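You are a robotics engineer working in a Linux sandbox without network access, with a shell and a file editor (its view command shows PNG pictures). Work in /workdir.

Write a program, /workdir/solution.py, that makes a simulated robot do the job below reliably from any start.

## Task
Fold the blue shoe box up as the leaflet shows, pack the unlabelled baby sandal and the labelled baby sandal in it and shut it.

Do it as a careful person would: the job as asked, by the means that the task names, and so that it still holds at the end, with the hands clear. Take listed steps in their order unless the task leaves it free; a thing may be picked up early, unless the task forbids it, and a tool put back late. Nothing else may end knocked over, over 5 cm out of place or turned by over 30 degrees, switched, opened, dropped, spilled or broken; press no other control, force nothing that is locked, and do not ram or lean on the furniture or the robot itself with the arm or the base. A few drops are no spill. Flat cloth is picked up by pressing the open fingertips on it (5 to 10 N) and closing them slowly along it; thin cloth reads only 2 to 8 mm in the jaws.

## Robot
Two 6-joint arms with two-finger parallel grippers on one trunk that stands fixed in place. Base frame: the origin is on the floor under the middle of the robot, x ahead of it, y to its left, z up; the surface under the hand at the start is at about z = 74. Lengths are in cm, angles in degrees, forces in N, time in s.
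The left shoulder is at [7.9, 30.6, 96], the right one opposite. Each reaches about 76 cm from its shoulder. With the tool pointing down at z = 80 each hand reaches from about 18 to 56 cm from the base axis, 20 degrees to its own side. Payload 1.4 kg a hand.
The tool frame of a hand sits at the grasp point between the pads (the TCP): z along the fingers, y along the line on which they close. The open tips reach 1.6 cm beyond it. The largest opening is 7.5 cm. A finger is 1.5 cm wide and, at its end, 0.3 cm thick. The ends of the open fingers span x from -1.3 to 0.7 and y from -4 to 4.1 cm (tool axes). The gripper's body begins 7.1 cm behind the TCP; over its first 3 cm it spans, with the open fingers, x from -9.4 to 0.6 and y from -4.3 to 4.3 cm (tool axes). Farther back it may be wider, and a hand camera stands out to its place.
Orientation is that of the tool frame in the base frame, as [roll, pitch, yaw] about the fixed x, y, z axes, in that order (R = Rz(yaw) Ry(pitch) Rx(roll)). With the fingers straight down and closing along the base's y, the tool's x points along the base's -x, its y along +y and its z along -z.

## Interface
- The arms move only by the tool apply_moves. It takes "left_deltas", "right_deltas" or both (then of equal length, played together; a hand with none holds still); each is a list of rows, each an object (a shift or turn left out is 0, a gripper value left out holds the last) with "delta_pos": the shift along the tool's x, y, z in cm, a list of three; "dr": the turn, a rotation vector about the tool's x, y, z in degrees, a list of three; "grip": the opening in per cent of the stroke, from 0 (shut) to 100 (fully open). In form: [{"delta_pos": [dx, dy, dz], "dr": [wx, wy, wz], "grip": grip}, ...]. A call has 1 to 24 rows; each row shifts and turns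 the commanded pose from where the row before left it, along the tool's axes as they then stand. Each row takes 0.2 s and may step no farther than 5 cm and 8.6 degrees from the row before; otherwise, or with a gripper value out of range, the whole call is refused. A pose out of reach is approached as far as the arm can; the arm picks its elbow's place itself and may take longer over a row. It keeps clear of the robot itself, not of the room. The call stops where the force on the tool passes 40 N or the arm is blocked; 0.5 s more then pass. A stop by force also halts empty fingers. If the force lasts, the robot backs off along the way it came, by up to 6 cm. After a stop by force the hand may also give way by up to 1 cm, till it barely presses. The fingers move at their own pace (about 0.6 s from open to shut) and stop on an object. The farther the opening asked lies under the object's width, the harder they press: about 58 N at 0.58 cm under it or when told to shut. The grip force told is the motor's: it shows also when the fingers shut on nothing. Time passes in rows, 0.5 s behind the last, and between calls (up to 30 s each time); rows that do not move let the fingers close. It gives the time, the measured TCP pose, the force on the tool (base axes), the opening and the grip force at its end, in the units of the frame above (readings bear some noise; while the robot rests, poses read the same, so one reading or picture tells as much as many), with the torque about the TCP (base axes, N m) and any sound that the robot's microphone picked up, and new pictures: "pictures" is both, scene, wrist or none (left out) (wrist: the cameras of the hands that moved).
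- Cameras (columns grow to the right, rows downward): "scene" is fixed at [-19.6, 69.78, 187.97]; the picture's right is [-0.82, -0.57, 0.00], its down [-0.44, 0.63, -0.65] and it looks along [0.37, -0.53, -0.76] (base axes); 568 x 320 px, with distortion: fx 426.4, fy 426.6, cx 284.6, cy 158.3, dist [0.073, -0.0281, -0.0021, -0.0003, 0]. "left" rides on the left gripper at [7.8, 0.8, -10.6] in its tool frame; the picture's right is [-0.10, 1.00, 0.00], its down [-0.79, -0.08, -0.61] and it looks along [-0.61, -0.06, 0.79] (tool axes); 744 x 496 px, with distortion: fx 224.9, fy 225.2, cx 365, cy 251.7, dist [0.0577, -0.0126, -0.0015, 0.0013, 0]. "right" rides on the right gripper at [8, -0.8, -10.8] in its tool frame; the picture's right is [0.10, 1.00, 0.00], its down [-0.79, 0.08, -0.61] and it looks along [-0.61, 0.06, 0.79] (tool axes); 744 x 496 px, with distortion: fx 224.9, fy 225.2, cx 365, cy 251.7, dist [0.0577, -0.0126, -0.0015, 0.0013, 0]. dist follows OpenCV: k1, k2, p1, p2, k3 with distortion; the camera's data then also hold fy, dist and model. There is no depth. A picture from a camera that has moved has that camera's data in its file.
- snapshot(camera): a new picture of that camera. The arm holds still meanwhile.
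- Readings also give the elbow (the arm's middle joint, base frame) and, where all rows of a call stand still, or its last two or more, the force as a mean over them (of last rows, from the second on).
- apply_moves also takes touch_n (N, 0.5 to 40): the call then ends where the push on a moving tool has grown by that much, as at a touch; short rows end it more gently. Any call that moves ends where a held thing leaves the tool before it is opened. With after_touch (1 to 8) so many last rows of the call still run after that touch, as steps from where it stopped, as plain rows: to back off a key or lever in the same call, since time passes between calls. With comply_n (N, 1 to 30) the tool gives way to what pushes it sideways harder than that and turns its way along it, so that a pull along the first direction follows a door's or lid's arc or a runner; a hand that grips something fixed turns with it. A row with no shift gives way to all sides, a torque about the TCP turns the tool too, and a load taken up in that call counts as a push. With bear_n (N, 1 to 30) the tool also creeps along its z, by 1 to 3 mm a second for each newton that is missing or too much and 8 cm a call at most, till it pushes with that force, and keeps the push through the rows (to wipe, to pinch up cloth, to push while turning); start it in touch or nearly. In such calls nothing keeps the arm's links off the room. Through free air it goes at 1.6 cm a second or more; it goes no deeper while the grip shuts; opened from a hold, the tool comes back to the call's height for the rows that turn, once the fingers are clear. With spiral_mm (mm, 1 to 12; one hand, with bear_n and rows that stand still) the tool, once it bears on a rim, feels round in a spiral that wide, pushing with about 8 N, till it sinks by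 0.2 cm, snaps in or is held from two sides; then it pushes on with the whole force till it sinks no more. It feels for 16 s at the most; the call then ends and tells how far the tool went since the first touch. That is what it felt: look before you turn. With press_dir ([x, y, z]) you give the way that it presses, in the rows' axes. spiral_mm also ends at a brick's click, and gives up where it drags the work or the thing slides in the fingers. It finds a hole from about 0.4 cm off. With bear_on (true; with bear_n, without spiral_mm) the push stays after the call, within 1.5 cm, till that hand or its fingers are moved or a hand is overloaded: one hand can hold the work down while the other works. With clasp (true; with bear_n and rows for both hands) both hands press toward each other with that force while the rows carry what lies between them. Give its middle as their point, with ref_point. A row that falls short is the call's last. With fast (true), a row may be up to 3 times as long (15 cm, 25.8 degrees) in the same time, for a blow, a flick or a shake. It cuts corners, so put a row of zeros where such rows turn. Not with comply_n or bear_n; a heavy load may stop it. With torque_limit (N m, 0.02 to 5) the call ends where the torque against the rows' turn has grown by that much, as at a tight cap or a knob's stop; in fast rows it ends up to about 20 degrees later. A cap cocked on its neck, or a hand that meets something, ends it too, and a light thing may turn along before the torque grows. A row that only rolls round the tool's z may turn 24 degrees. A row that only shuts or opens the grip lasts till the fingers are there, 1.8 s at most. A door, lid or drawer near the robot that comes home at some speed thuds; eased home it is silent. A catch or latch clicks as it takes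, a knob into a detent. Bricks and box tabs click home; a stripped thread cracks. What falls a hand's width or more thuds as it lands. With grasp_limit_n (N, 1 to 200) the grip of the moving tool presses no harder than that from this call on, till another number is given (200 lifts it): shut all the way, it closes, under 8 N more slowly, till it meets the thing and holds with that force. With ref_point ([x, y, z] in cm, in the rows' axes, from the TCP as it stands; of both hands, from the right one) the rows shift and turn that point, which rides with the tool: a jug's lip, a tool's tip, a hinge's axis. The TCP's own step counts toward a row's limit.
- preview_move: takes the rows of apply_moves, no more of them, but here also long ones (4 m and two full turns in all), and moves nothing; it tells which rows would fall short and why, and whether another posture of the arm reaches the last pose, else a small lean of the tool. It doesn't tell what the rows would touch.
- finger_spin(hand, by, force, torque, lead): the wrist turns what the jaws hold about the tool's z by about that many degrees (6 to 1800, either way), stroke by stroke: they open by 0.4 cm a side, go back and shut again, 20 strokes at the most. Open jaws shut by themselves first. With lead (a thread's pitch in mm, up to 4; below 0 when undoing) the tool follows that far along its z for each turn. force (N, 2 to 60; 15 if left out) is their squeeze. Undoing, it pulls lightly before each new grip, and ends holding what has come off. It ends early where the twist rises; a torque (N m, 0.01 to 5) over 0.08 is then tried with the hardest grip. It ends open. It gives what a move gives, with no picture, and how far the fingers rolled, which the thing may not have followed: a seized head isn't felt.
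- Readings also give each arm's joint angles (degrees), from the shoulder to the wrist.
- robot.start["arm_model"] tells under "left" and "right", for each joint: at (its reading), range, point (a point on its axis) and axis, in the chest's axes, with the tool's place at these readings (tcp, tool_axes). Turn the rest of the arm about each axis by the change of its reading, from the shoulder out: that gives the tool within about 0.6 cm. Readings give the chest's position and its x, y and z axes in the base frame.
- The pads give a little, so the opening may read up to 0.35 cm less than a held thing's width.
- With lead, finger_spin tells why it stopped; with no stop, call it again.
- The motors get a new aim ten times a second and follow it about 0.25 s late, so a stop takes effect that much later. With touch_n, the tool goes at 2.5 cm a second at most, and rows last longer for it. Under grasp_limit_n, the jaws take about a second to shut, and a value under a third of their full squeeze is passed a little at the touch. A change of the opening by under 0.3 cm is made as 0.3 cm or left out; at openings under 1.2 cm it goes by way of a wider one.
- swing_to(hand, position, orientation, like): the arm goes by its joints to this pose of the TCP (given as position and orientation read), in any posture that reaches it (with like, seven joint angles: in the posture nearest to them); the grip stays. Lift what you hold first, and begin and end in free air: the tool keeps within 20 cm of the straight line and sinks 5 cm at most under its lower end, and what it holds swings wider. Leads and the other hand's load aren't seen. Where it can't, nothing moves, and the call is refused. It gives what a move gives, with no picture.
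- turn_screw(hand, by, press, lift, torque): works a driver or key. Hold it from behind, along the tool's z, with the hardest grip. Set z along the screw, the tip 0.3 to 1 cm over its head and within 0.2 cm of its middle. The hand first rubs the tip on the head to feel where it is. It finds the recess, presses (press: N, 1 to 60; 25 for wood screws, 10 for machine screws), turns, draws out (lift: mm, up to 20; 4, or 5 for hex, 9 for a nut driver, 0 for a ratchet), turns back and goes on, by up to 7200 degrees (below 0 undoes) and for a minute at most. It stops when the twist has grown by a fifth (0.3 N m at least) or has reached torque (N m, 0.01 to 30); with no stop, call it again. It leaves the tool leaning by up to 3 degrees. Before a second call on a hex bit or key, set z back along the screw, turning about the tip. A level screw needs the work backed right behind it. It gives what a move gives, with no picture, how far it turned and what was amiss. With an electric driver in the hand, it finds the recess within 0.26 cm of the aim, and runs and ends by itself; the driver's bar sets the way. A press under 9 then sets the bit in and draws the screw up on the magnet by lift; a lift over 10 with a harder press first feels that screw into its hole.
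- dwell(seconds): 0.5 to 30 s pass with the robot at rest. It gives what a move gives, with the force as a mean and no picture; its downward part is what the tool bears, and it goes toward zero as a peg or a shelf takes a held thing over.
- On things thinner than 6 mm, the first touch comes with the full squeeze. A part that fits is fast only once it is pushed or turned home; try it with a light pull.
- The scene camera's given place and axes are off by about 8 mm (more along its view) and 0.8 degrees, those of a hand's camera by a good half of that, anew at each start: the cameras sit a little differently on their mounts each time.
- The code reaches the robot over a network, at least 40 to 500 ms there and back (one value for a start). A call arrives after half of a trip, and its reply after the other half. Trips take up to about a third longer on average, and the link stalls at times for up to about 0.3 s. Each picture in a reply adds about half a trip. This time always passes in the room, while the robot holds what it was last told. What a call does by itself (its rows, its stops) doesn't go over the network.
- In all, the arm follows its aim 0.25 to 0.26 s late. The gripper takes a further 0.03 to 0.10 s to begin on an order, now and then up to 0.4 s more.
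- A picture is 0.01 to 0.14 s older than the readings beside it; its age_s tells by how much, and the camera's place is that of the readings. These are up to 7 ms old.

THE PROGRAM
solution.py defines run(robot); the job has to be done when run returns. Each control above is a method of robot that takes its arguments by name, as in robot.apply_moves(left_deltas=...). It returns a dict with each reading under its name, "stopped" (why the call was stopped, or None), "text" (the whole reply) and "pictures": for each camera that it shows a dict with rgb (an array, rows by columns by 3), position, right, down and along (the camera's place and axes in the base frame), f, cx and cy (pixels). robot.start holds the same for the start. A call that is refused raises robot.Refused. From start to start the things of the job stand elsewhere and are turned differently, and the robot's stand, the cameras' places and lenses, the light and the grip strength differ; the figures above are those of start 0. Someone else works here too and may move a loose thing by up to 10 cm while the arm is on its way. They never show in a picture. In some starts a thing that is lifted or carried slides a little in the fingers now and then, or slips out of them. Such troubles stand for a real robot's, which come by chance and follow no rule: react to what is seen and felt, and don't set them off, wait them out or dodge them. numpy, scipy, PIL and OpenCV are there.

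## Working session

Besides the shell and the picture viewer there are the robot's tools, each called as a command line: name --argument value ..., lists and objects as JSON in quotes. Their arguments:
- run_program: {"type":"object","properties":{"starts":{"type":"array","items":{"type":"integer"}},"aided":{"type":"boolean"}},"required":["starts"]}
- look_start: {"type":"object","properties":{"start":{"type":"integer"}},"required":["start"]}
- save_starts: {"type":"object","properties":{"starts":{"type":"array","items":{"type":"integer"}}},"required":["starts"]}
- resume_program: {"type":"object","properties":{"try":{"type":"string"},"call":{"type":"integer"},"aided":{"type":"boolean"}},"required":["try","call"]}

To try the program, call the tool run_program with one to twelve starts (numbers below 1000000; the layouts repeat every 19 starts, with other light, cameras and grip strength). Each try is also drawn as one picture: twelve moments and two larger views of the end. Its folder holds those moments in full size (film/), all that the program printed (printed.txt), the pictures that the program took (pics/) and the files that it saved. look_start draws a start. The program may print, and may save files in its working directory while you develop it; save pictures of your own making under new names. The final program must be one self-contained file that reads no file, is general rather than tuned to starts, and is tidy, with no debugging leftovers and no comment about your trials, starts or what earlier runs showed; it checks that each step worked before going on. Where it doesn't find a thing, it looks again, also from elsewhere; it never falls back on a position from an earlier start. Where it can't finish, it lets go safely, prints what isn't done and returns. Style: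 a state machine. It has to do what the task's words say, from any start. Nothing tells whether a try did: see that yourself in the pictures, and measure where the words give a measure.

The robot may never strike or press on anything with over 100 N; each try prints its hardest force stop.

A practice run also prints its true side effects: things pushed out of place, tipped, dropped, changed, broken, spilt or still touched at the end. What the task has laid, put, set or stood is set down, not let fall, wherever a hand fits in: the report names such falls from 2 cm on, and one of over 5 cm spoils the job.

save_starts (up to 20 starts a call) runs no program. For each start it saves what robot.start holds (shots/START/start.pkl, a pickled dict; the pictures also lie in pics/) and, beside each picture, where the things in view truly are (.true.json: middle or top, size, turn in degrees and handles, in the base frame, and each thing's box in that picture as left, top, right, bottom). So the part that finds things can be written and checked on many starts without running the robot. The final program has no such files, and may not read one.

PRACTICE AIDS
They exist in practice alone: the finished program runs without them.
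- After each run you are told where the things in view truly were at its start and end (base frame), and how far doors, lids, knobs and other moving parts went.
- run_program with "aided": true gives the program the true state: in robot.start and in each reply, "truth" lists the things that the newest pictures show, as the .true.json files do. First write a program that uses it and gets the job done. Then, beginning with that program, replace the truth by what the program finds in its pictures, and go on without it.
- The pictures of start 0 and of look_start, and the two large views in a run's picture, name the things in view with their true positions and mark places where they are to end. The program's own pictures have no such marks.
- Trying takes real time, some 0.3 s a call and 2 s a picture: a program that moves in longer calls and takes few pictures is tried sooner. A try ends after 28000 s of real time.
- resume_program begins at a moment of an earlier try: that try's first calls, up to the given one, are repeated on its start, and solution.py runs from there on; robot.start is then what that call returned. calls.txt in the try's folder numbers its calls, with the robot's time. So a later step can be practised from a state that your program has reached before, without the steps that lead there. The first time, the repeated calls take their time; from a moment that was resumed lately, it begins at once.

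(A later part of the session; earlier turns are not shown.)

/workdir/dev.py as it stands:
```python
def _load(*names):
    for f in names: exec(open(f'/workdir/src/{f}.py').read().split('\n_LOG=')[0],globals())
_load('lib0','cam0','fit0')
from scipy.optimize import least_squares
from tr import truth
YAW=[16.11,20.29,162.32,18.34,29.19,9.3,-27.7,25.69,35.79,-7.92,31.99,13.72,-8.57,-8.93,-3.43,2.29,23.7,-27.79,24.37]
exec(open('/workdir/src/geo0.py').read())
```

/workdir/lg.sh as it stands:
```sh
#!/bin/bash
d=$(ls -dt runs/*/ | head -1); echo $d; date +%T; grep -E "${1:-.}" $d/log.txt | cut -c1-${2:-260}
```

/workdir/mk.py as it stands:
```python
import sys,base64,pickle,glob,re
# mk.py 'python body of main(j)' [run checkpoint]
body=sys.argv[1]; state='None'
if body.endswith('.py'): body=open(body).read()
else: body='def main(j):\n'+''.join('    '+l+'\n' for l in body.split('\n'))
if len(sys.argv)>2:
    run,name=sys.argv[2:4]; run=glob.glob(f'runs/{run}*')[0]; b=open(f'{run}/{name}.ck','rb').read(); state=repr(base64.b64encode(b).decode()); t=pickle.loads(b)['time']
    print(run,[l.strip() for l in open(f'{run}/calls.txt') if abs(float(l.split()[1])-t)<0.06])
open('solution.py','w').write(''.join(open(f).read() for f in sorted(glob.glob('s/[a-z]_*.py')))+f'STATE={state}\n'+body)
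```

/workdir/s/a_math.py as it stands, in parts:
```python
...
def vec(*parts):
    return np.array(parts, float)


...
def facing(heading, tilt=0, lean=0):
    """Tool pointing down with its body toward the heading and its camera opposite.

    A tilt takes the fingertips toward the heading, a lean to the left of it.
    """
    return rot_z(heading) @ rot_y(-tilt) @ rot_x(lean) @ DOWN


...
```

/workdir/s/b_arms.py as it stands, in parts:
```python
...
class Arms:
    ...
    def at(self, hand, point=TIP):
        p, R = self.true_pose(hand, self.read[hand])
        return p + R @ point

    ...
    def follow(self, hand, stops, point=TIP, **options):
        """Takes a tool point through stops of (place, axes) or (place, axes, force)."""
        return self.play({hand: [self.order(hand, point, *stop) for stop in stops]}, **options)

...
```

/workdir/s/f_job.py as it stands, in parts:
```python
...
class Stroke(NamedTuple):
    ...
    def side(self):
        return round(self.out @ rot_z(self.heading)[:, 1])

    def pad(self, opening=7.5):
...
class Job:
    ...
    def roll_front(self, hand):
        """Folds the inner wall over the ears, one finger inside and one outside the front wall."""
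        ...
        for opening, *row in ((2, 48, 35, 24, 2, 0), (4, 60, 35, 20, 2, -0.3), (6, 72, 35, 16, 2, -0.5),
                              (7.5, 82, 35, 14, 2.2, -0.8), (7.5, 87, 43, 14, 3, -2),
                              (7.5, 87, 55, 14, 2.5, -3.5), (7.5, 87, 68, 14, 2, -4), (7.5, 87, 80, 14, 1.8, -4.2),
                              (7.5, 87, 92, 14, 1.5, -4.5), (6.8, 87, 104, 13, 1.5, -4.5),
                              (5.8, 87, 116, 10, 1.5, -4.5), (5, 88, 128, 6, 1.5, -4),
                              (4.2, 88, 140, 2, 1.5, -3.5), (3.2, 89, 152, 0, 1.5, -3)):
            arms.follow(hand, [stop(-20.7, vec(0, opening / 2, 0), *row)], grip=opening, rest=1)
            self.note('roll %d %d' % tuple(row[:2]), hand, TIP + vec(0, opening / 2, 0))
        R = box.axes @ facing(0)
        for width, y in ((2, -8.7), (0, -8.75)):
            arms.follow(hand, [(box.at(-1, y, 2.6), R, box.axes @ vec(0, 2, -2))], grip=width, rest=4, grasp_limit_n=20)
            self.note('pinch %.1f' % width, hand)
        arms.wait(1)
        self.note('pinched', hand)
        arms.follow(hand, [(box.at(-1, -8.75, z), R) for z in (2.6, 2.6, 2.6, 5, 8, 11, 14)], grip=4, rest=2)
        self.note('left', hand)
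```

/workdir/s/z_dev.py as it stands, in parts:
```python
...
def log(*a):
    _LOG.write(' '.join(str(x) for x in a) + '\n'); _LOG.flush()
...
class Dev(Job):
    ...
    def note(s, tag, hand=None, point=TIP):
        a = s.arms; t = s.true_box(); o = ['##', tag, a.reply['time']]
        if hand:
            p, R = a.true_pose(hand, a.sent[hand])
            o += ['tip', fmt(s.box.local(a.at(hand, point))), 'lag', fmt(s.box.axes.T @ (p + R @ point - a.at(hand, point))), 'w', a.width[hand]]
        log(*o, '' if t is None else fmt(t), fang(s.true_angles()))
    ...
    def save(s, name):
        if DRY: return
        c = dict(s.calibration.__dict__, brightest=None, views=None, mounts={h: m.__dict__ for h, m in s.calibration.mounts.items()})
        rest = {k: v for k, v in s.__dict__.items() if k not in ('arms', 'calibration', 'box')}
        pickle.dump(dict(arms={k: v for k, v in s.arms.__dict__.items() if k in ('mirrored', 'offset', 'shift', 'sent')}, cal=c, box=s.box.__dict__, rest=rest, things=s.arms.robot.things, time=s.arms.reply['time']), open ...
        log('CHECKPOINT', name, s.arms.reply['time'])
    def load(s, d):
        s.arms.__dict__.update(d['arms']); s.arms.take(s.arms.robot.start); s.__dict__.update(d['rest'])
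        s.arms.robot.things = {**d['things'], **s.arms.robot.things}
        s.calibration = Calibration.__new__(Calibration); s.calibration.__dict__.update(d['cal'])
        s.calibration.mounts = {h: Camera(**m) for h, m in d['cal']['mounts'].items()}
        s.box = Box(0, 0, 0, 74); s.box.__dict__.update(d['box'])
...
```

resume_program --try "046_start15" --call 167 --aided true

```text
start 15: the program ran to its end; ended at 485 s after 21 calls; force stops 0; side effects: bx box is still touched; picture: runs/047_start15/film.png
truly, at the start (base frame, cm): blue shoe box middle [36.0, -11.9, 74.1], turned 2.0 degrees; unlabelled baby sandal middle [31.0, 37.4, 76.6], turned -78.0 degrees; blue shoe box inside top [36.0, -11.7, 74.2], turned 2.0 degrees; labelled baby sandal middle [30.4, -47.1, 76.6], turned 114.0 degrees; folded child t-shirt middle [35.1, 60.8, 79.1], turned -90.0 degrees; blue shoe box lid flap middle [34.5, 23.9, 74.1], turned to 0.0 degrees (shut 90.0, open 0.0); folded child t-shirt middle [35.3, 61.5, 77.1], turned -89.0 degrees; folded child t-shirt middle [34.1, 60.9, 75.0], turned -91.0 degrees; tape dispenser middle [-7.0, -73.0, 99.6], turned -160.0 degrees; blue shoe box lid middle [35.0, 12.5, 74.1], turned to -0.0 degrees (shut 90.0, open 0.0); blue shoe box left lid wing middle [24.1, 12.4, 74.1], turned to -0.0 degrees (shut 90.0, open 0.0); blue shoe box inner wall middle [36.8, -31.4, 74.1], turned to -0.0 degrees (shut 90.0, open 0.0); blue shoe box left front ear middle [24.5, -24.1, 74.1], turned to -0.0 degrees (shut 90.0, open 0.0); blue shoe box wall top middle [36.6, -27.9, 74.1], turned to -0.0 degrees (shut 90.0, open 0.0); blue shoe box right lid wing middle [45.8, 13.3, 74.1], turned to 0.0 degrees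 (shut 90.0, open 0.0); blue shoe box front wall middle [36.5, -24.3, 74.1], turned to -0.0 degrees (shut 90.0, open 0.0)
truly, at the end (base frame, cm): blue shoe box middle [38.0, -12.6, 74.1], turned -2.0 degrees; unlabelled baby sandal middle [31.0, 37.4, 76.6], turned -78.0 degrees; blue shoe box inside top [38.0, -12.4, 74.2], turned -2.0 degrees; labelled baby sandal middle [30.4, -47.1, 76.6], turned 114.0 degrees; blue shoe box right back ear middle [44.1, -3.9, 77.5], turned to 87.8 degrees (shut 90.0, open 0.0); blue shoe box left back ear middle [32.5, -3.4, 77.6], turned to 86.5 degrees (shut 90.0, open 0.0); blue shoe box inner wall middle [37.7, -22.9, 81.3], turned to 61.0 degrees (shut 90.0, open 0.0); blue shoe box back wall middle [38.4, -0.2, 74.1], turned to 0.1 degrees (shut 90.0, open 0.0); blue shoe box right side middle [46.7, -12.9, 77.5], turned to 88.6 degrees (shut 90.0, open 0.0); blue shoe box left side middle [29.2, -12.3, 77.5], turned to 86.7 degrees (shut 90.0, open 0.0); blue shoe box wall top middle [37.6, -25.8, 79.6], turned to 41.9 degrees (shut 90.0, open 0.0); blue shoe box left front ear middle [31.9, -21.3, 77.6], turned to 86.6 degrees (shut 90.0, open 0.0); blue shoe box front wall middle [37.6, -23.8, 76.7], turned to 50.9 degrees (shut 90.0, open 0.0); blue shoe box right front ear middle [43.5, -21.7, 77.5], turned to 86.5 degrees (shut 90.0, open 0.0); blue shoe box lid middle [38.8, 11.7, 74.1], turned to -0.1 degrees (shut 90.0, open 0.0); blue shoe box right lid wing middle [49.7, 11.8, 74.2], turned to 1.1 degrees (shut 90.0, open 0.0)
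truly, parts that move: blue shoe box lid flap turns from 90 (shut) to 0 (open) degrees: 0 at the start, -0.1 to 0.4 on the way, 0 at the end; blue shoe box lid turns from 90 (shut) to 0 (open) degrees: -0 at the start, -0.2 to 6.3 on the way, -0.1 at the end; blue shoe box left lid wing turns from 90 (shut) to 0 (open) degrees: -0 at the start, -0 to 1.3 on the way, 1 at the end; blue shoe box inner wall turns from 90 (shut) to 0 (open) degrees: -0 at the start, -1.6 to 110.1 on the way, 61 at the end; blue shoe box left front ear turns from 90 (shut) to 0 (open) degrees: -0 at the start, -20.5 to 145.4 on the way, 86.6 at the end; blue shoe box wall top turns from 90 (shut) to 0 (open) degrees: -0 at the start, -0 to 77.6 on the way, 41.9 at the end; blue shoe box right lid wing turns from 90 (shut) to 0 (open) degrees: 0 at the start, 0 to 1.3 on the way, 1.1 at the end; blue shoe box front wall turns from 90 (shut) to 0 (open) degrees: -0 at the start, -1.7 to 90.3 on the way, 50.9 at the end
```

```bash
cd /workdir; ./lg.sh '##|!!|CHECK' 200 | sed 's/FWi=[0-9]* //; s/ 0.0) \([A-Z]\)/) \1/; s/[NF]BE=[0-9]* //g' | head -70
```

```text
runs/047_start15/
04:17:00
## lifted 458.2 tip (-1.1 -16.9 8.9) lag (-0.1 0.7 0.5) w 0.0 (38.0 -12.6 -2.0) IW=12 NFE=86 WT=39 FW=23 FFE=82 NS=87 FS=86
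## roll 48 35 459.4 tip (-1.1 -14.0 9.9) lag (-0.1 0.5 0.3) w 1.98 (38.0 -12.6 -2.0) IW=13 NFE=86 WT=55 FW=31 FFE=82 NS=87 FS=86
## roll 60 35 460.6 tip (-1.1 -11.8 10.7) lag (0.0 0.4 0.4) w 3.98 (38.0 -12.6 -2.0) IW=12 NFE=86 WT=57 FW=44 FFE=83 NS=87 FS=86
## roll 72 35 461.8 tip (-1.1 -9.5 11.2) lag (0.1 0.4 0.3) w 5.96 (38.0 -12.6 -2.0) IW=11 NFE=86 WT=56 FW=58 FFE=85 NS=87 FS=85
## roll 82 35 463.0 tip (-1.1 -7.3 11.2) lag (0.1 0.2 0.2) w 7.48 (38.0 -12.6 -2.0) IW=10 NFE=87 WT=54 FW=70 FFE=87 NS=86 FS=84
## roll 87 43 464.1 tip (-1.1 -5.6 10.9) lag (0.0 0.3 -0.1) w 7.48 (38.0 -12.6 -2.0) IW=9 NFE=89 WT=52 FW=81 FFE=88 NS=86 FS=84
## roll 87 55 465.3 tip (-1.0 -4.8 10.1) lag (-0.0 -0.1 -0.4) w 7.48 (38.0 -12.6 -2.0) IW=10 NFE=89 WT=58 FW=83 FFE=89 NS=86 FS=84
## roll 87 68 466.5 tip (-1.0 -4.4 9.1) lag (-0.1 -0.2 -0.5) w 7.48 (38.0 -12.6 -2.0) IW=11 NFE=89 WT=67 FW=84 FFE=89 NS=86 FS=84
## roll 87 80 467.6 tip (-1.0 -4.0 8.4) lag (-0.1 -0.3 -0.8) w 7.48 (38.0 -12.6 -2.0) IW=18 NFE=89 WT=66 FW=86 FFE=92 NS=86 FS=84
## roll 87 92 468.8 tip (-1.0 -3.7 7.4) lag (-0.2 -0.6 -0.9) w 7.48 (38.0 -12.6 -2.0) IW=32 NFE=89 WT=62 FW=87 FFE=94 NS=86 FS=85
## roll 87 104 470.0 tip (-1.0 -3.5 6.7) lag (-0.2 -0.7 -1.1) w 6.8 (38.0 -12.6 -2.0) IW=40 NFE=92 WT=59 FW=90 FFE=98 NS=86 FS=86
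## roll 87 116 471.7 tip (-1.0 -4.0 5.5) lag (-0.1 -0.4 -0.8) w 5.8 (38.0 -12.6 -2.0) IW=54 NFE=89 WT=61 FW=87 FFE=89 NS=86 FS=86
## roll 88 128 473.0 tip (-1.1 -4.2 4.3) lag (0.0 -0.3 -0.5) w 5.0 (38.0 -12.6 -2.0) IW=63 NFE=90 WT=64 FW=88 FFE=90 NS=87 FS=87
## roll 88 140 474.7 tip (-1.0 -5.0 3.5) lag (-0.0 0.0 -0.5) w 4.32 (38.0 -12.6 -2.0) IW=72 NFE=89 WT=67 FW=88 FFE=89 NS=87 FS=87
## roll 89 152 475.9 tip (-1.0 -5.9 3.0) lag (0.1 0.2 -0.6) w 3.24 (38.0 -12.6 -2.0) IW=78 NFE=90 WT=73 FW=89 FFE=90 NS=88 FS=88
## pinch 2.0 477.6 tip (-1.0 -8.1 2.7) lag (0.1 0.3 -0.4) w 1.88 (38.0 -12.6 -2.0) IW=89 NFE=92 WT=78 FW=90 FFE=91 NS=88 FS=89
## pinch 0.0 479.8 tip (-1.1 -8.6 2.7) lag (0.2 0.8 -0.4) w 0.7 (38.0 -12.6 -2.0) IW=110 NFE=90 WT=70 FW=90 FFE=90 NS=88 FS=89
## pinched 481.6 tip (-1.1 -8.6 2.7) lag (0.2 0.8 -0.4) w 0.7 (38.0 -12.6 -2.0) IW=110 NFE=90 WT=70 FW=90 FFE=90 NS=88 FS=89
## left 484.1 tip (-1.0 -8.5 13.6) lag (0.0 -0.2 0.4) w 4.0 (38.0 -12.6 -2.0) IW=61 NFE=87 WT=42 FW=51 FFE=86 NS=87 FS=89
CHECKPOINT front 484.1
```

```bash
cd /workdir; python3 - <<'E'
import pickle,cv2,glob,numpy as np
a=pickle.load(open(sorted(glob.glob('runs/047*/view*.pkl'))[-1],'rb'))['rgb'][:,:,::-1]
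fs=sorted(glob.glob('runs/046*/view*.pkl')); b=pickle.load(open(fs[-2],'rb'))['rgb'][:,:,::-1]
g=lambda x:(255*(x/255.)**.6).astype(np.uint8)
cv2.imwrite('v/a.png',np.vstack([cv2.resize(g(x[:280,100:650]),None,fx=1.8,fy=1.8,interpolation=cv2.INTER_CUBIC) for x in (b,a)]))
E
grep -i -E "sound|click|heard" runs/047*/calls.txt runs/047*/printed.txt | head -3; ls v start0/pics
```

```text
start0/pics:
000_left.json
000_left.png
000_right.json
000_right.png
000_scene.json
000_scene.png

v:
a.png
b.png
mean.png
s0.png
sc_a.png
sc_b.png
```

View /workdir/v/a.png

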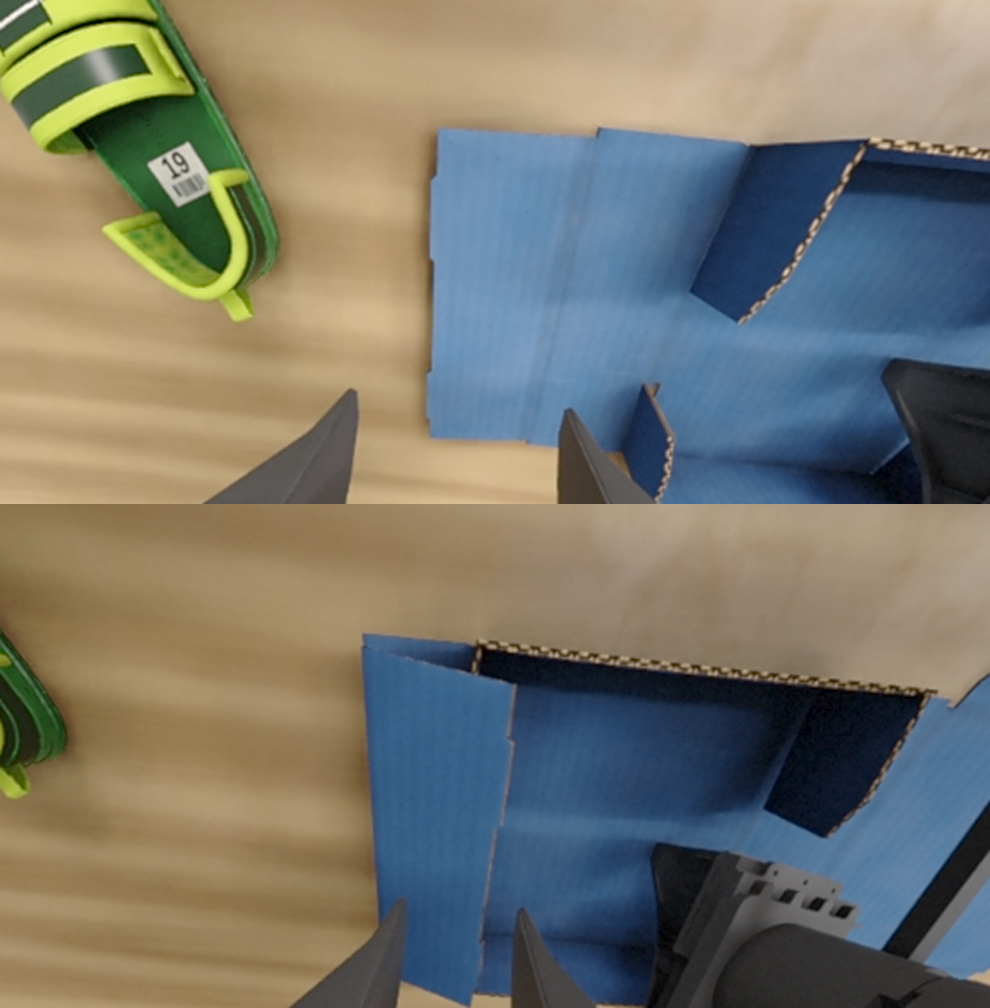

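```bash
cd /workdir; python3 - <<'E'
s=open('s/z_dev.py').read()
s=s.replace("        return r\n    def __getattr__","        for l in r.get('text', '').split('\\n'):\n            if 'click' in l or 'thud' in l: log('!! TEXT', r['time'], l[:200])\n        return r\n    def __getattr__")
open('s/z_dev.py','w').write(s)
s=open('s/f_job.py').read()
a=s.index("        R = box.axes @ facing(0)\n        for width, y in")
s=s[:a]
open('s/f_job.py','w').write(s)
E
cat > m2.py <<'E'
def main(j):
    j.roll_front('right'); j.save('rolled')
    a, box, h = j.arms, j.box, 'right'
    def to(z, down, grip, lean=0, ahead=1.5, **k):
        a.follow(h, [(box.at(-1, -8.75, z), box.axes @ facing(0, 0, lean), box.axes @ vec(0, ahead, -f)) for f in (down / 3, down * 2 / 3, down)], grip=grip, rest=3, **k)
        j.note('z%.1f f%d g%.1f l%d %s' % (z, down, grip, lean, k), h)
    to(3, 1, 2); to(3, 1, 1.3); to(0.8, 3, 1.3)
    for n, f in ((5, 12), (10, 22), (15, 30)):
        to(3, 0, 1.6); to(3, 0, 0, grasp_limit_n=n); to(1, f, 0)
    to(3, 0, 2, -12); to(3, 0, 0, -12, grasp_limit_n=8); to(1, 18, 0, -12)
    to(3, 0, 2); to(3, 0, 4); j.note('end')
E
python3 mk.py m2.py 046 ajar_front; python3 dry.py 15 | uniq | tail -3
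```

```text
runs/046_start15 ['167 452.3 s apply_moves']
 | card 0.1 ('right', 'f2up')
 | card 0.4 ('right', 'f2up')
dry ok 34 calls 51 s
```

resume_program --try "046_start15" --call 167 --aided true

```text
start 15: the program ran to its end; ended at 513 s after 33 calls; force stops 0; side effects: bx box is still touched; bx box inner is still touched; picture: runs/048_start15/film.png
truly, at the start (base frame, cm): blue shoe box middle [36.0, -11.9, 74.1], turned 2.0 degrees; unlabelled baby sandal middle [31.0, 37.4, 76.6], turned -78.0 degrees; blue shoe box inside top [36.0, -11.7, 74.2], turned 2.0 degrees; labelled baby sandal middle [30.4, -47.1, 76.6], turned 114.0 degrees; folded child t-shirt middle [35.1, 60.8, 79.1], turned -90.0 degrees; blue shoe box lid flap middle [34.5, 23.9, 74.1], turned to 0.0 degrees (shut 90.0, open 0.0); folded child t-shirt middle [35.3, 61.5, 77.1], turned -89.0 degrees; folded child t-shirt middle [34.1, 60.9, 75.0], turned -91.0 degrees; tape dispenser middle [-7.0, -73.0, 99.6], turned -160.0 degrees; blue shoe box lid middle [35.0, 12.5, 74.1], turned to -0.0 degrees (shut 90.0, open 0.0); blue shoe box left lid wing middle [24.1, 12.4, 74.1], turned to -0.0 degrees (shut 90.0, open 0.0); blue shoe box inner wall middle [36.8, -31.4, 74.1], turned to -0.0 degrees (shut 90.0, open 0.0); blue shoe box left front ear middle [24.5, -24.1, 74.1], turned to -0.0 degrees (shut 90.0, open 0.0); blue shoe box wall top middle [36.6, -27.9, 74.1], turned to -0.0 degrees (shut 90.0, open 0.0); blue shoe box right lid wing middle [45.8, 13.3, 74.1], turned to 0.0 degrees (shut 90.0, open 0.0); blue shoe box front wall middle [36.5, -24.3, 74.1], turned to -0.0 degrees (shut 90.0, open 0.0)
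truly, at the end (base frame, cm): blue shoe box middle [38.0, -12.5, 74.1], turned -2.0 degrees; unlabelled baby sandal middle [31.0, 37.4, 76.6], turned -78.0 degrees; blue shoe box inside top [38.0, -12.4, 74.2], turned -2.0 degrees; labelled baby sandal middle [30.4, -47.1, 76.6], turned 114.0 degrees; blue shoe box inner wall middle [37.8, -19.7, 78.2], turned to 100.1 degrees (shut 90.0, open 0.0); blue shoe box front wall middle [37.7, -21.6, 77.5], turned to 88.8 degrees (shut 90.0, open 0.0); blue shoe box wall top middle [37.7, -21.5, 81.0], turned to 53.6 degrees (shut 90.0, open 0.0); blue shoe box left front ear middle [31.9, -21.1, 77.5], turned to 89.5 degrees (shut 90.0, open 0.0); blue shoe box right back ear middle [44.1, -3.8, 77.5], turned to 87.7 degrees (shut 90.0, open 0.0); blue shoe box right front ear middle [43.5, -21.5, 77.5], turned to 89.5 degrees (shut 90.0, open 0.0); blue shoe box left back ear middle [32.5, -3.4, 77.5], turned to 86.4 degrees (shut 90.0, open 0.0); blue shoe box back wall middle [38.4, -0.1, 74.1], turned to 0.1 degrees (shut 90.0, open 0.0); blue shoe box right side middle [46.7, -12.8, 77.5], turned to 88.3 degrees (shut 90.0, open 0.0); blue shoe box left side middle [29.3, -12.2, 77.5], turned to 87.9 degrees (shut 90.0, open 0.0); blue shoe box lid middle [38.9, 11.8, 74.1], turned to -0.1 degrees (shut 90.0, open 0.0); blue shoe box right lid wing middle [49.7, 11.9, 74.2], turned to 1.0 degrees (shut 90.0, open 0.0)
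truly, parts that move: blue shoe box lid flap turns from 90 (shut) to 0 (open) degrees: 0 at the start, 0 to 0 on the way, 0 at the end; blue shoe box lid turns from 90 (shut) to 0 (open) degrees: -0 at the start, -0.1 to -0 on the way, -0.1 at the end; blue shoe box left lid wing turns from 90 (shut) to 0 (open) degrees: -0 at the start, -0 to -0 on the way, -0 at the end; blue shoe box inner wall turns from 90 (shut) to 0 (open) degrees: -0 at the start, -1.3 to 120.4 on the way, 100.1 at the end; blue shoe box left front ear turns from 90 (shut) to 0 (open) degrees: -0 at the start, -0 to 92.3 on the way, 89.5 at the end; blue shoe box wall top turns from 90 (shut) to 0 (open) degrees: -0 at the start, -0 to 70 on the way, 53.6 at the end; blue shoe box right lid wing turns from 90 (shut) to 0 (open) degrees: 0 at the start, 0 to 1.1 on the way, 1 at the end; blue shoe box front wall turns from 90 (shut) to 0 (open) degrees: -0 at the start, -0 to 90.4 on the way, 88.8 at the end
```

```bash
cd /workdir; ./lg.sh '##|!!|CHECK' 200 | sed 's/FWi=[0-9]* //; s/ 0.0) \([A-Z]\)/) \1/; s/[NF]BE=[0-9]* //g; s/grasp_limit_//' | tail -20
```

```text
## roll 89 152 475.9 tip (-1.2 -6.0 2.7) lag (0.2 0.3 -0.3) w 3.18 (38.0 -12.6 -2.0) IW=86 NFE=90 WT=67 FW=89 FFE=90 NS=88 FS=88
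CHECKPOINT rolled 475.9
## z3.0 f1 g2.0 l0 {} 477.8 tip (-1.2 -8.2 2.7) lag (0.3 0.2 0.2) w 1.9 (38.0 -12.6 -2.0) IW=96 NFE=90 WT=70 FW=90 FFE=90 NS=88 FS=88
## z3.0 f1 g1.3 l0 {} 480.3 tip (-1.2 -8.4 2.8) lag (0.3 0.4 0.1) w 1.16 (38.0 -12.6 -2.0) IW=107 NFE=90 WT=68 FW=90 FFE=90 NS=88 FS=88
## z0.8 f3 g1.3 l0 {} 482.3 tip (-1.0 -8.4 0.9) lag (0.0 0.3 -0.5) w 1.16 (38.0 -12.6 -2.0) IW=109 NFE=90 WT=68 FW=90 FFE=90 NS=88 FS=88
## z3.0 f0 g1.6 l0 {} 484.3 tip (-1.3 -8.3 2.2) lag (0.4 0.3 0.9) w 1.56 (38.0 -12.6 -2.0) IW=108 NFE=90 WT=64 FW=90 FFE=90 NS=88 FS=88
## z3.0 f0 g0.0 l0 {'n': 5} 486.7 tip (-1.3 -8.6 2.4) lag (0.4 0.6 0.7) w 0.76 (38.0 -12.6 -2.0) IW=114 NFE=90 WT=65 FW=90 FFE=90 NS=88 FS=88
## z1.0 f12 g0.0 l0 {} 488.6 tip (-1.1 -8.6 0.6) lag (-0.2 0.2 -1.4) w 0.76 (38.0 -12.6 -2.0) IW=113 NFE=90 WT=67 FW=90 FFE=90 NS=88 FS=88
## z3.0 f0 g1.6 l0 {} 490.6 tip (-1.4 -8.2 2.1) lag (0.6 0.3 1.0) w 1.6 (38.0 -12.6 -2.0) IW=110 NFE=90 WT=60 FW=90 FFE=90 NS=88 FS=88
## z3.0 f0 g0.0 l0 {'n': 10} 493.2 tip (-1.4 -8.6 2.1) lag (0.5 0.6 1.0) w 0.7 (38.0 -12.6 -2.0) IW=116 NFE=90 WT=63 FW=90 FFE=90 NS=88 FS=88
## z1.0 f22 g0.0 l0 {} 495.2 tip (-1.4 -8.6 1.9) lag (-0.5 -0.1 -4.2) w 0.7 (38.0 -12.6 -2.0) IW=116 NFE=90 WT=64 FW=90 FFE=90 NS=88 FS=88
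## z3.0 f0 g1.6 l0 {} 497.4 tip (-1.5 -8.2 2.2) lag (0.7 0.2 0.9) w 1.64 (38.0 -12.5 -2.0) IW=112 NFE=90 WT=58 FW=90 FFE=90 NS=88 FS=88
## z3.0 f0 g0.0 l0 {'n': 15} 499.7 tip (-1.5 -8.5 2.3) lag (0.6 0.5 0.8) w 0.76 (38.0 -12.5 -2.0) IW=118 NFE=90 WT=61 FW=90 FFE=90 NS=88 FS=88
## z1.0 f30 g0.0 l0 {} 501.7 tip (-1.2 -8.7 0.3) lag (-1.1 -0.3 -3.8) w 0.8 (38.0 -12.5 -2.0) IW=111 NFE=90 WT=69 FW=90 FFE=90 NS=88 FS=88
## z3.0 f0 g2.0 l-12 {} 503.9 tip (-1.3 -8.7 2.7) lag (0.5 0.7 0.2) w 2.02 (38.0 -12.5 -2.0) IW=114 NFE=90 WT=59 FW=90 FFE=90 NS=88 FS=88
## z3.0 f0 g0.0 l-12 {'n': 8} 506.3 tip (-1.3 -8.9 2.8) lag (0.5 1.0 0.2) w 1.46 (38.0 -12.5 -2.0) IW=120 NFE=90 WT=59 FW=90 FFE=90 NS=88 FS=88
## z1.0 f18 g0.0 l-12 {} 508.3 tip (-1.2 -9.0 0.6) lag (0.2 1.7 -2.7) w 1.76 (38.0 -12.5 -2.0) IW=116 NFE=90 WT=64 FW=90 FFE=90 NS=88 FS=88
## z3.0 f0 g2.0 l0 {} 511.0 tip (-1.1 -8.2 2.8) lag (0.3 0.2 0.3) w 1.84 (38.0 -12.5 -2.0) IW=109 NFE=90 WT=57 FW=90 FFE=90 NS=88 FS=88
## z3.0 f0 g4.0 l0 {} 513.2 tip (-1.2 -8.1 2.8) lag (0.3 0.1 0.3) w 3.96 (38.0 -12.5 -2.0) IW=100 NFE=90 WT=54 FW=89 FFE=90 NS=88 FS=88
## end 513.2 (38.0 -12.5 -2.0) IW=100 NFE=90 WT=54 FW=89 FFE=90 NS=88 FS=88
```

```bash
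cd /workdir; cat > m2.py <<'E'
def main(j):
    a, box, h = j.arms, j.box, 'right'
    def to(x, z, down, grip, tilt=0, ahead=1.5, **k):
        a.follow(h, [(box.at(x, -8.75, z), box.axes @ facing(0, tilt, 0), box.axes @ vec(0, ahead, -down))], grip=grip, rest=3, **k)
        j.note('z%.1f f%d g%.1f t%d %s' % (z, down, grip, tilt, k), h)
    to(-1, 3, 1, 2); to(-3, 3.5, 0, 2, -8); to(-5, 3.5, 0, 2, -15); to(-5.5, 3.5, 0, 1.3, -20)
    for z, f in ((2.7, 0), (2, 2), (1.7, 8), (1.7, 15), (1.7, 22), (1.7, 28)): to(-5.5, z, f, 1.3, -20)
    to(-5.5, 1.7, 28, 0, -20, grasp_limit_n=10)
    to(-5.5, 1.7, 28, 0, -20, grasp_limit_n=40)
    to(-5.5, 1.7, 10, 0, -20)
    to(-5.5, 3, 0, 4, -20); to(-5.5, 9, 0, 4, -10); j.note('end')
E
python3 mk.py m2.py 048 rolled; python3 dry.py 15 | uniq | tail -13
```

```text
runs/048_start15 ['183 475.9 s apply_moves']
 | card 1.0 ('right', 'f2up')
 | card 0.3 ('right', 'f2up')
 | card 0.1 ('right', 'f2up')
 | card 0.5 ('right', 'plate')
dry ok 16 calls 22 s
```

```bash
cd /workdir && ls && wc -l s/*.py && cat m2.py
```

```text
cal.pkl
dev.py
dry.py
fm.py
h2.py
h3.py
hopt.py
kc.pkl
kc.py
kc2.py
kc3.py
kc4.py
kc5.py
kin_fit.py
lg.sh
m1.py
m2.py
m3.py
mk.py
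mont.py
pics
runs
s
shots
solution.py
spheres.pkl
src
start0
t.py
t2.py
t3.py
t4.py
t5.py
t6.py
tr.py
v
  155 s/a_math.py
  157 s/b_arms.py
  145 s/c_model.py
  193 s/d_fit.py
  401 s/f_job.py
   95 s/z_dev.py
 1146 total
def main(j):
    a, box, h = j.arms, j.box, 'right'
    def to(x, z, down, grip, tilt=0, ahead=1.5, **k):
        a.follow(h, [(box.at(x, -8.75, z), box.axes @ facing(0, tilt, 0), box.axes @ vec(0, ahead, -down))], grip=grip, rest=3, **k)
        j.note('z%.1f f%d g%.1f t%d %s' % (z, down, grip, tilt, k), h)
    to(-1, 3, 1, 2); to(-3, 3.5, 0, 2, -8); to(-5, 3.5, 0, 2, -15); to(-5.5, 3.5, 0, 1.3, -20)
    for z, f in ((2.7, 0), (2, 2), (1.7, 8), (1.7, 15), (1.7, 22), (1.7, 28)): to(-5.5, z, f, 1.3, -20)
    to(-5.5, 1.7, 28, 0, -20, grasp_limit_n=10)
    to(-5.5, 1.7, 28, 0, -20, grasp_limit_n=40)
    to(-5.5, 1.7, 10, 0, -20)
    to(-5.5, 3, 0, 4, -20); to(-5.5, 9, 0, 4, -10); j.note('end')
```

resume_program --try "048_start15" --call 183 --aided true

```text
start 15: the program ran to its end; ended at 501 s after 15 calls; force stops 0; side effects: bx box is still touched; picture: runs/049_start15/film.png
truly, at the start (base frame, cm): blue shoe box middle [36.0, -11.9, 74.1], turned 2.0 degrees; unlabelled baby sandal middle [31.0, 37.4, 76.6], turned -78.0 degrees; blue shoe box inside top [36.0, -11.7, 74.2], turned 2.0 degrees; labelled baby sandal middle [30.4, -47.1, 76.6], turned 114.0 degrees; folded child t-shirt middle [35.1, 60.8, 79.1], turned -90.0 degrees; blue shoe box lid flap middle [34.5, 23.9, 74.1], turned to 0.0 degrees (shut 90.0, open 0.0); folded child t-shirt middle [35.3, 61.5, 77.1], turned -89.0 degrees; folded child t-shirt middle [34.1, 60.9, 75.0], turned -91.0 degrees; tape dispenser middle [-7.0, -73.0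, 99.6], turned -160.0 degrees; blue shoe box lid middle [35.0, 12.5, 74.1], turned to -0.0 degrees (shut 90.0, open 0.0); blue shoe box left lid wing middle [24.1, 12.4, 74.1], turned to -0.0 degrees (shut 90.0, open 0.0); blue shoe box inner wall middle [36.8, -31.4, 74.1], turned to -0.0 degrees (shut 90.0, open 0.0); blue shoe box left front ear middle [24.5, -24.1, 74.1], turned to -0.0 degrees (shut 90.0, open 0.0); blue shoe box wall top middle [36.6, -27.9, 74.1], turned to -0.0 degrees (shut 90.0, open 0.0); blue shoe box right lid wing middle [45.8, 13.3, 74.1], turned to 0.0 degrees (shut 90.0, open 0.0); blue shoe box front wall middle [36.5, -24.3, 74.1], turned to -0.0 degrees (shut 90.0, open 0.0)
truly, at the end (base frame, cm): blue shoe box middle [38.1, -12.6, 74.1], turned -2.0 degrees; unlabelled baby sandal middle [31.0, 37.4, 76.6], turned -78.0 degrees; blue shoe box inside top [38.1, -12.4, 74.2], turned -2.0 degrees; labelled baby sandal middle [30.4, -47.1, 76.6], turned 114.0 degrees; blue shoe box wall top middle [37.8, -21.4, 80.9], turned to 75.3 degrees (shut 90.0, open 0.0); blue shoe box left front ear middle [32.0, -21.2, 77.5], turned to 89.6 degrees (shut 90.0, open 0.0); blue shoe box right back ear middle [44.1, -3.9, 77.5], turned to 87.8 degrees (shut 90.0, open 0.0); blue shoe box left back ear middle [32.6, -3.4, 77.5], turned to 86.5 degrees (shut 90.0, open 0.0); blue shoe box back wall middle [38.5, -0.2, 74.1], turned to 0.1 degrees (shut 90.0, open 0.0); blue shoe box inner wall middle [37.8, -21.0, 77.6], turned to 103.9 degrees (shut 90.0, open 0.0); blue shoe box front wall middle [37.8, -21.6, 77.5], turned to 89.7 degrees (shut 90.0, open 0.0); blue shoe box right side middle [46.8, -12.9, 77.5], turned to 88.7 degrees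 (shut 90.0, open 0.0); blue shoe box left side middle [29.4, -12.3, 77.5], turned to 88.6 degrees (shut 90.0, open 0.0); blue shoe box right front ear middle [43.5, -21.5, 77.5], turned to 89.6 degrees (shut 90.0, open 0.0); blue shoe box lid middle [38.8, 11.8, 74.1], turned to -0.1 degrees (shut 90.0, open 0.0); blue shoe box right lid wing middle [49.7, 11.8, 74.2], turned to 1.0 degrees (shut 90.0, open 0.0)
truly, parts that move: blue shoe box lid flap turns from 90 (shut) to 0 (open) degrees: 0 at the start, 0 to 0 on the way, 0 at the end; blue shoe box lid turns from 90 (shut) to 0 (open) degrees: -0 at the start, -0.1 to -0 on the way, -0.1 at the end; blue shoe box left lid wing turns from 90 (shut) to 0 (open) degrees: -0 at the start, -0 to -0 on the way, -0 at the end; blue shoe box inner wall turns from 90 (shut) to 0 (open) degrees: -0 at the start, -1.3 to 109 on the way, 103.9 at the end; blue shoe box left front ear turns from 90 (shut) to 0 (open) degrees: -0 at the start, -0 to 92.3 on the way, 89.6 at the end; blue shoe box wall top turns from 90 (shut) to 0 (open) degrees: -0 at the start, -0 to 75.3 on the way, 75.3 at the end; blue shoe box right lid wing turns from 90 (shut) to 0 (open) degrees: 0 at the start, 0 to 1.1 on the way, 1 at the end; blue shoe box front wall turns from 90 (shut) to 0 (open) degrees: -0 at the start, -0 to 90.4 on the way, 89.7 at the end
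```

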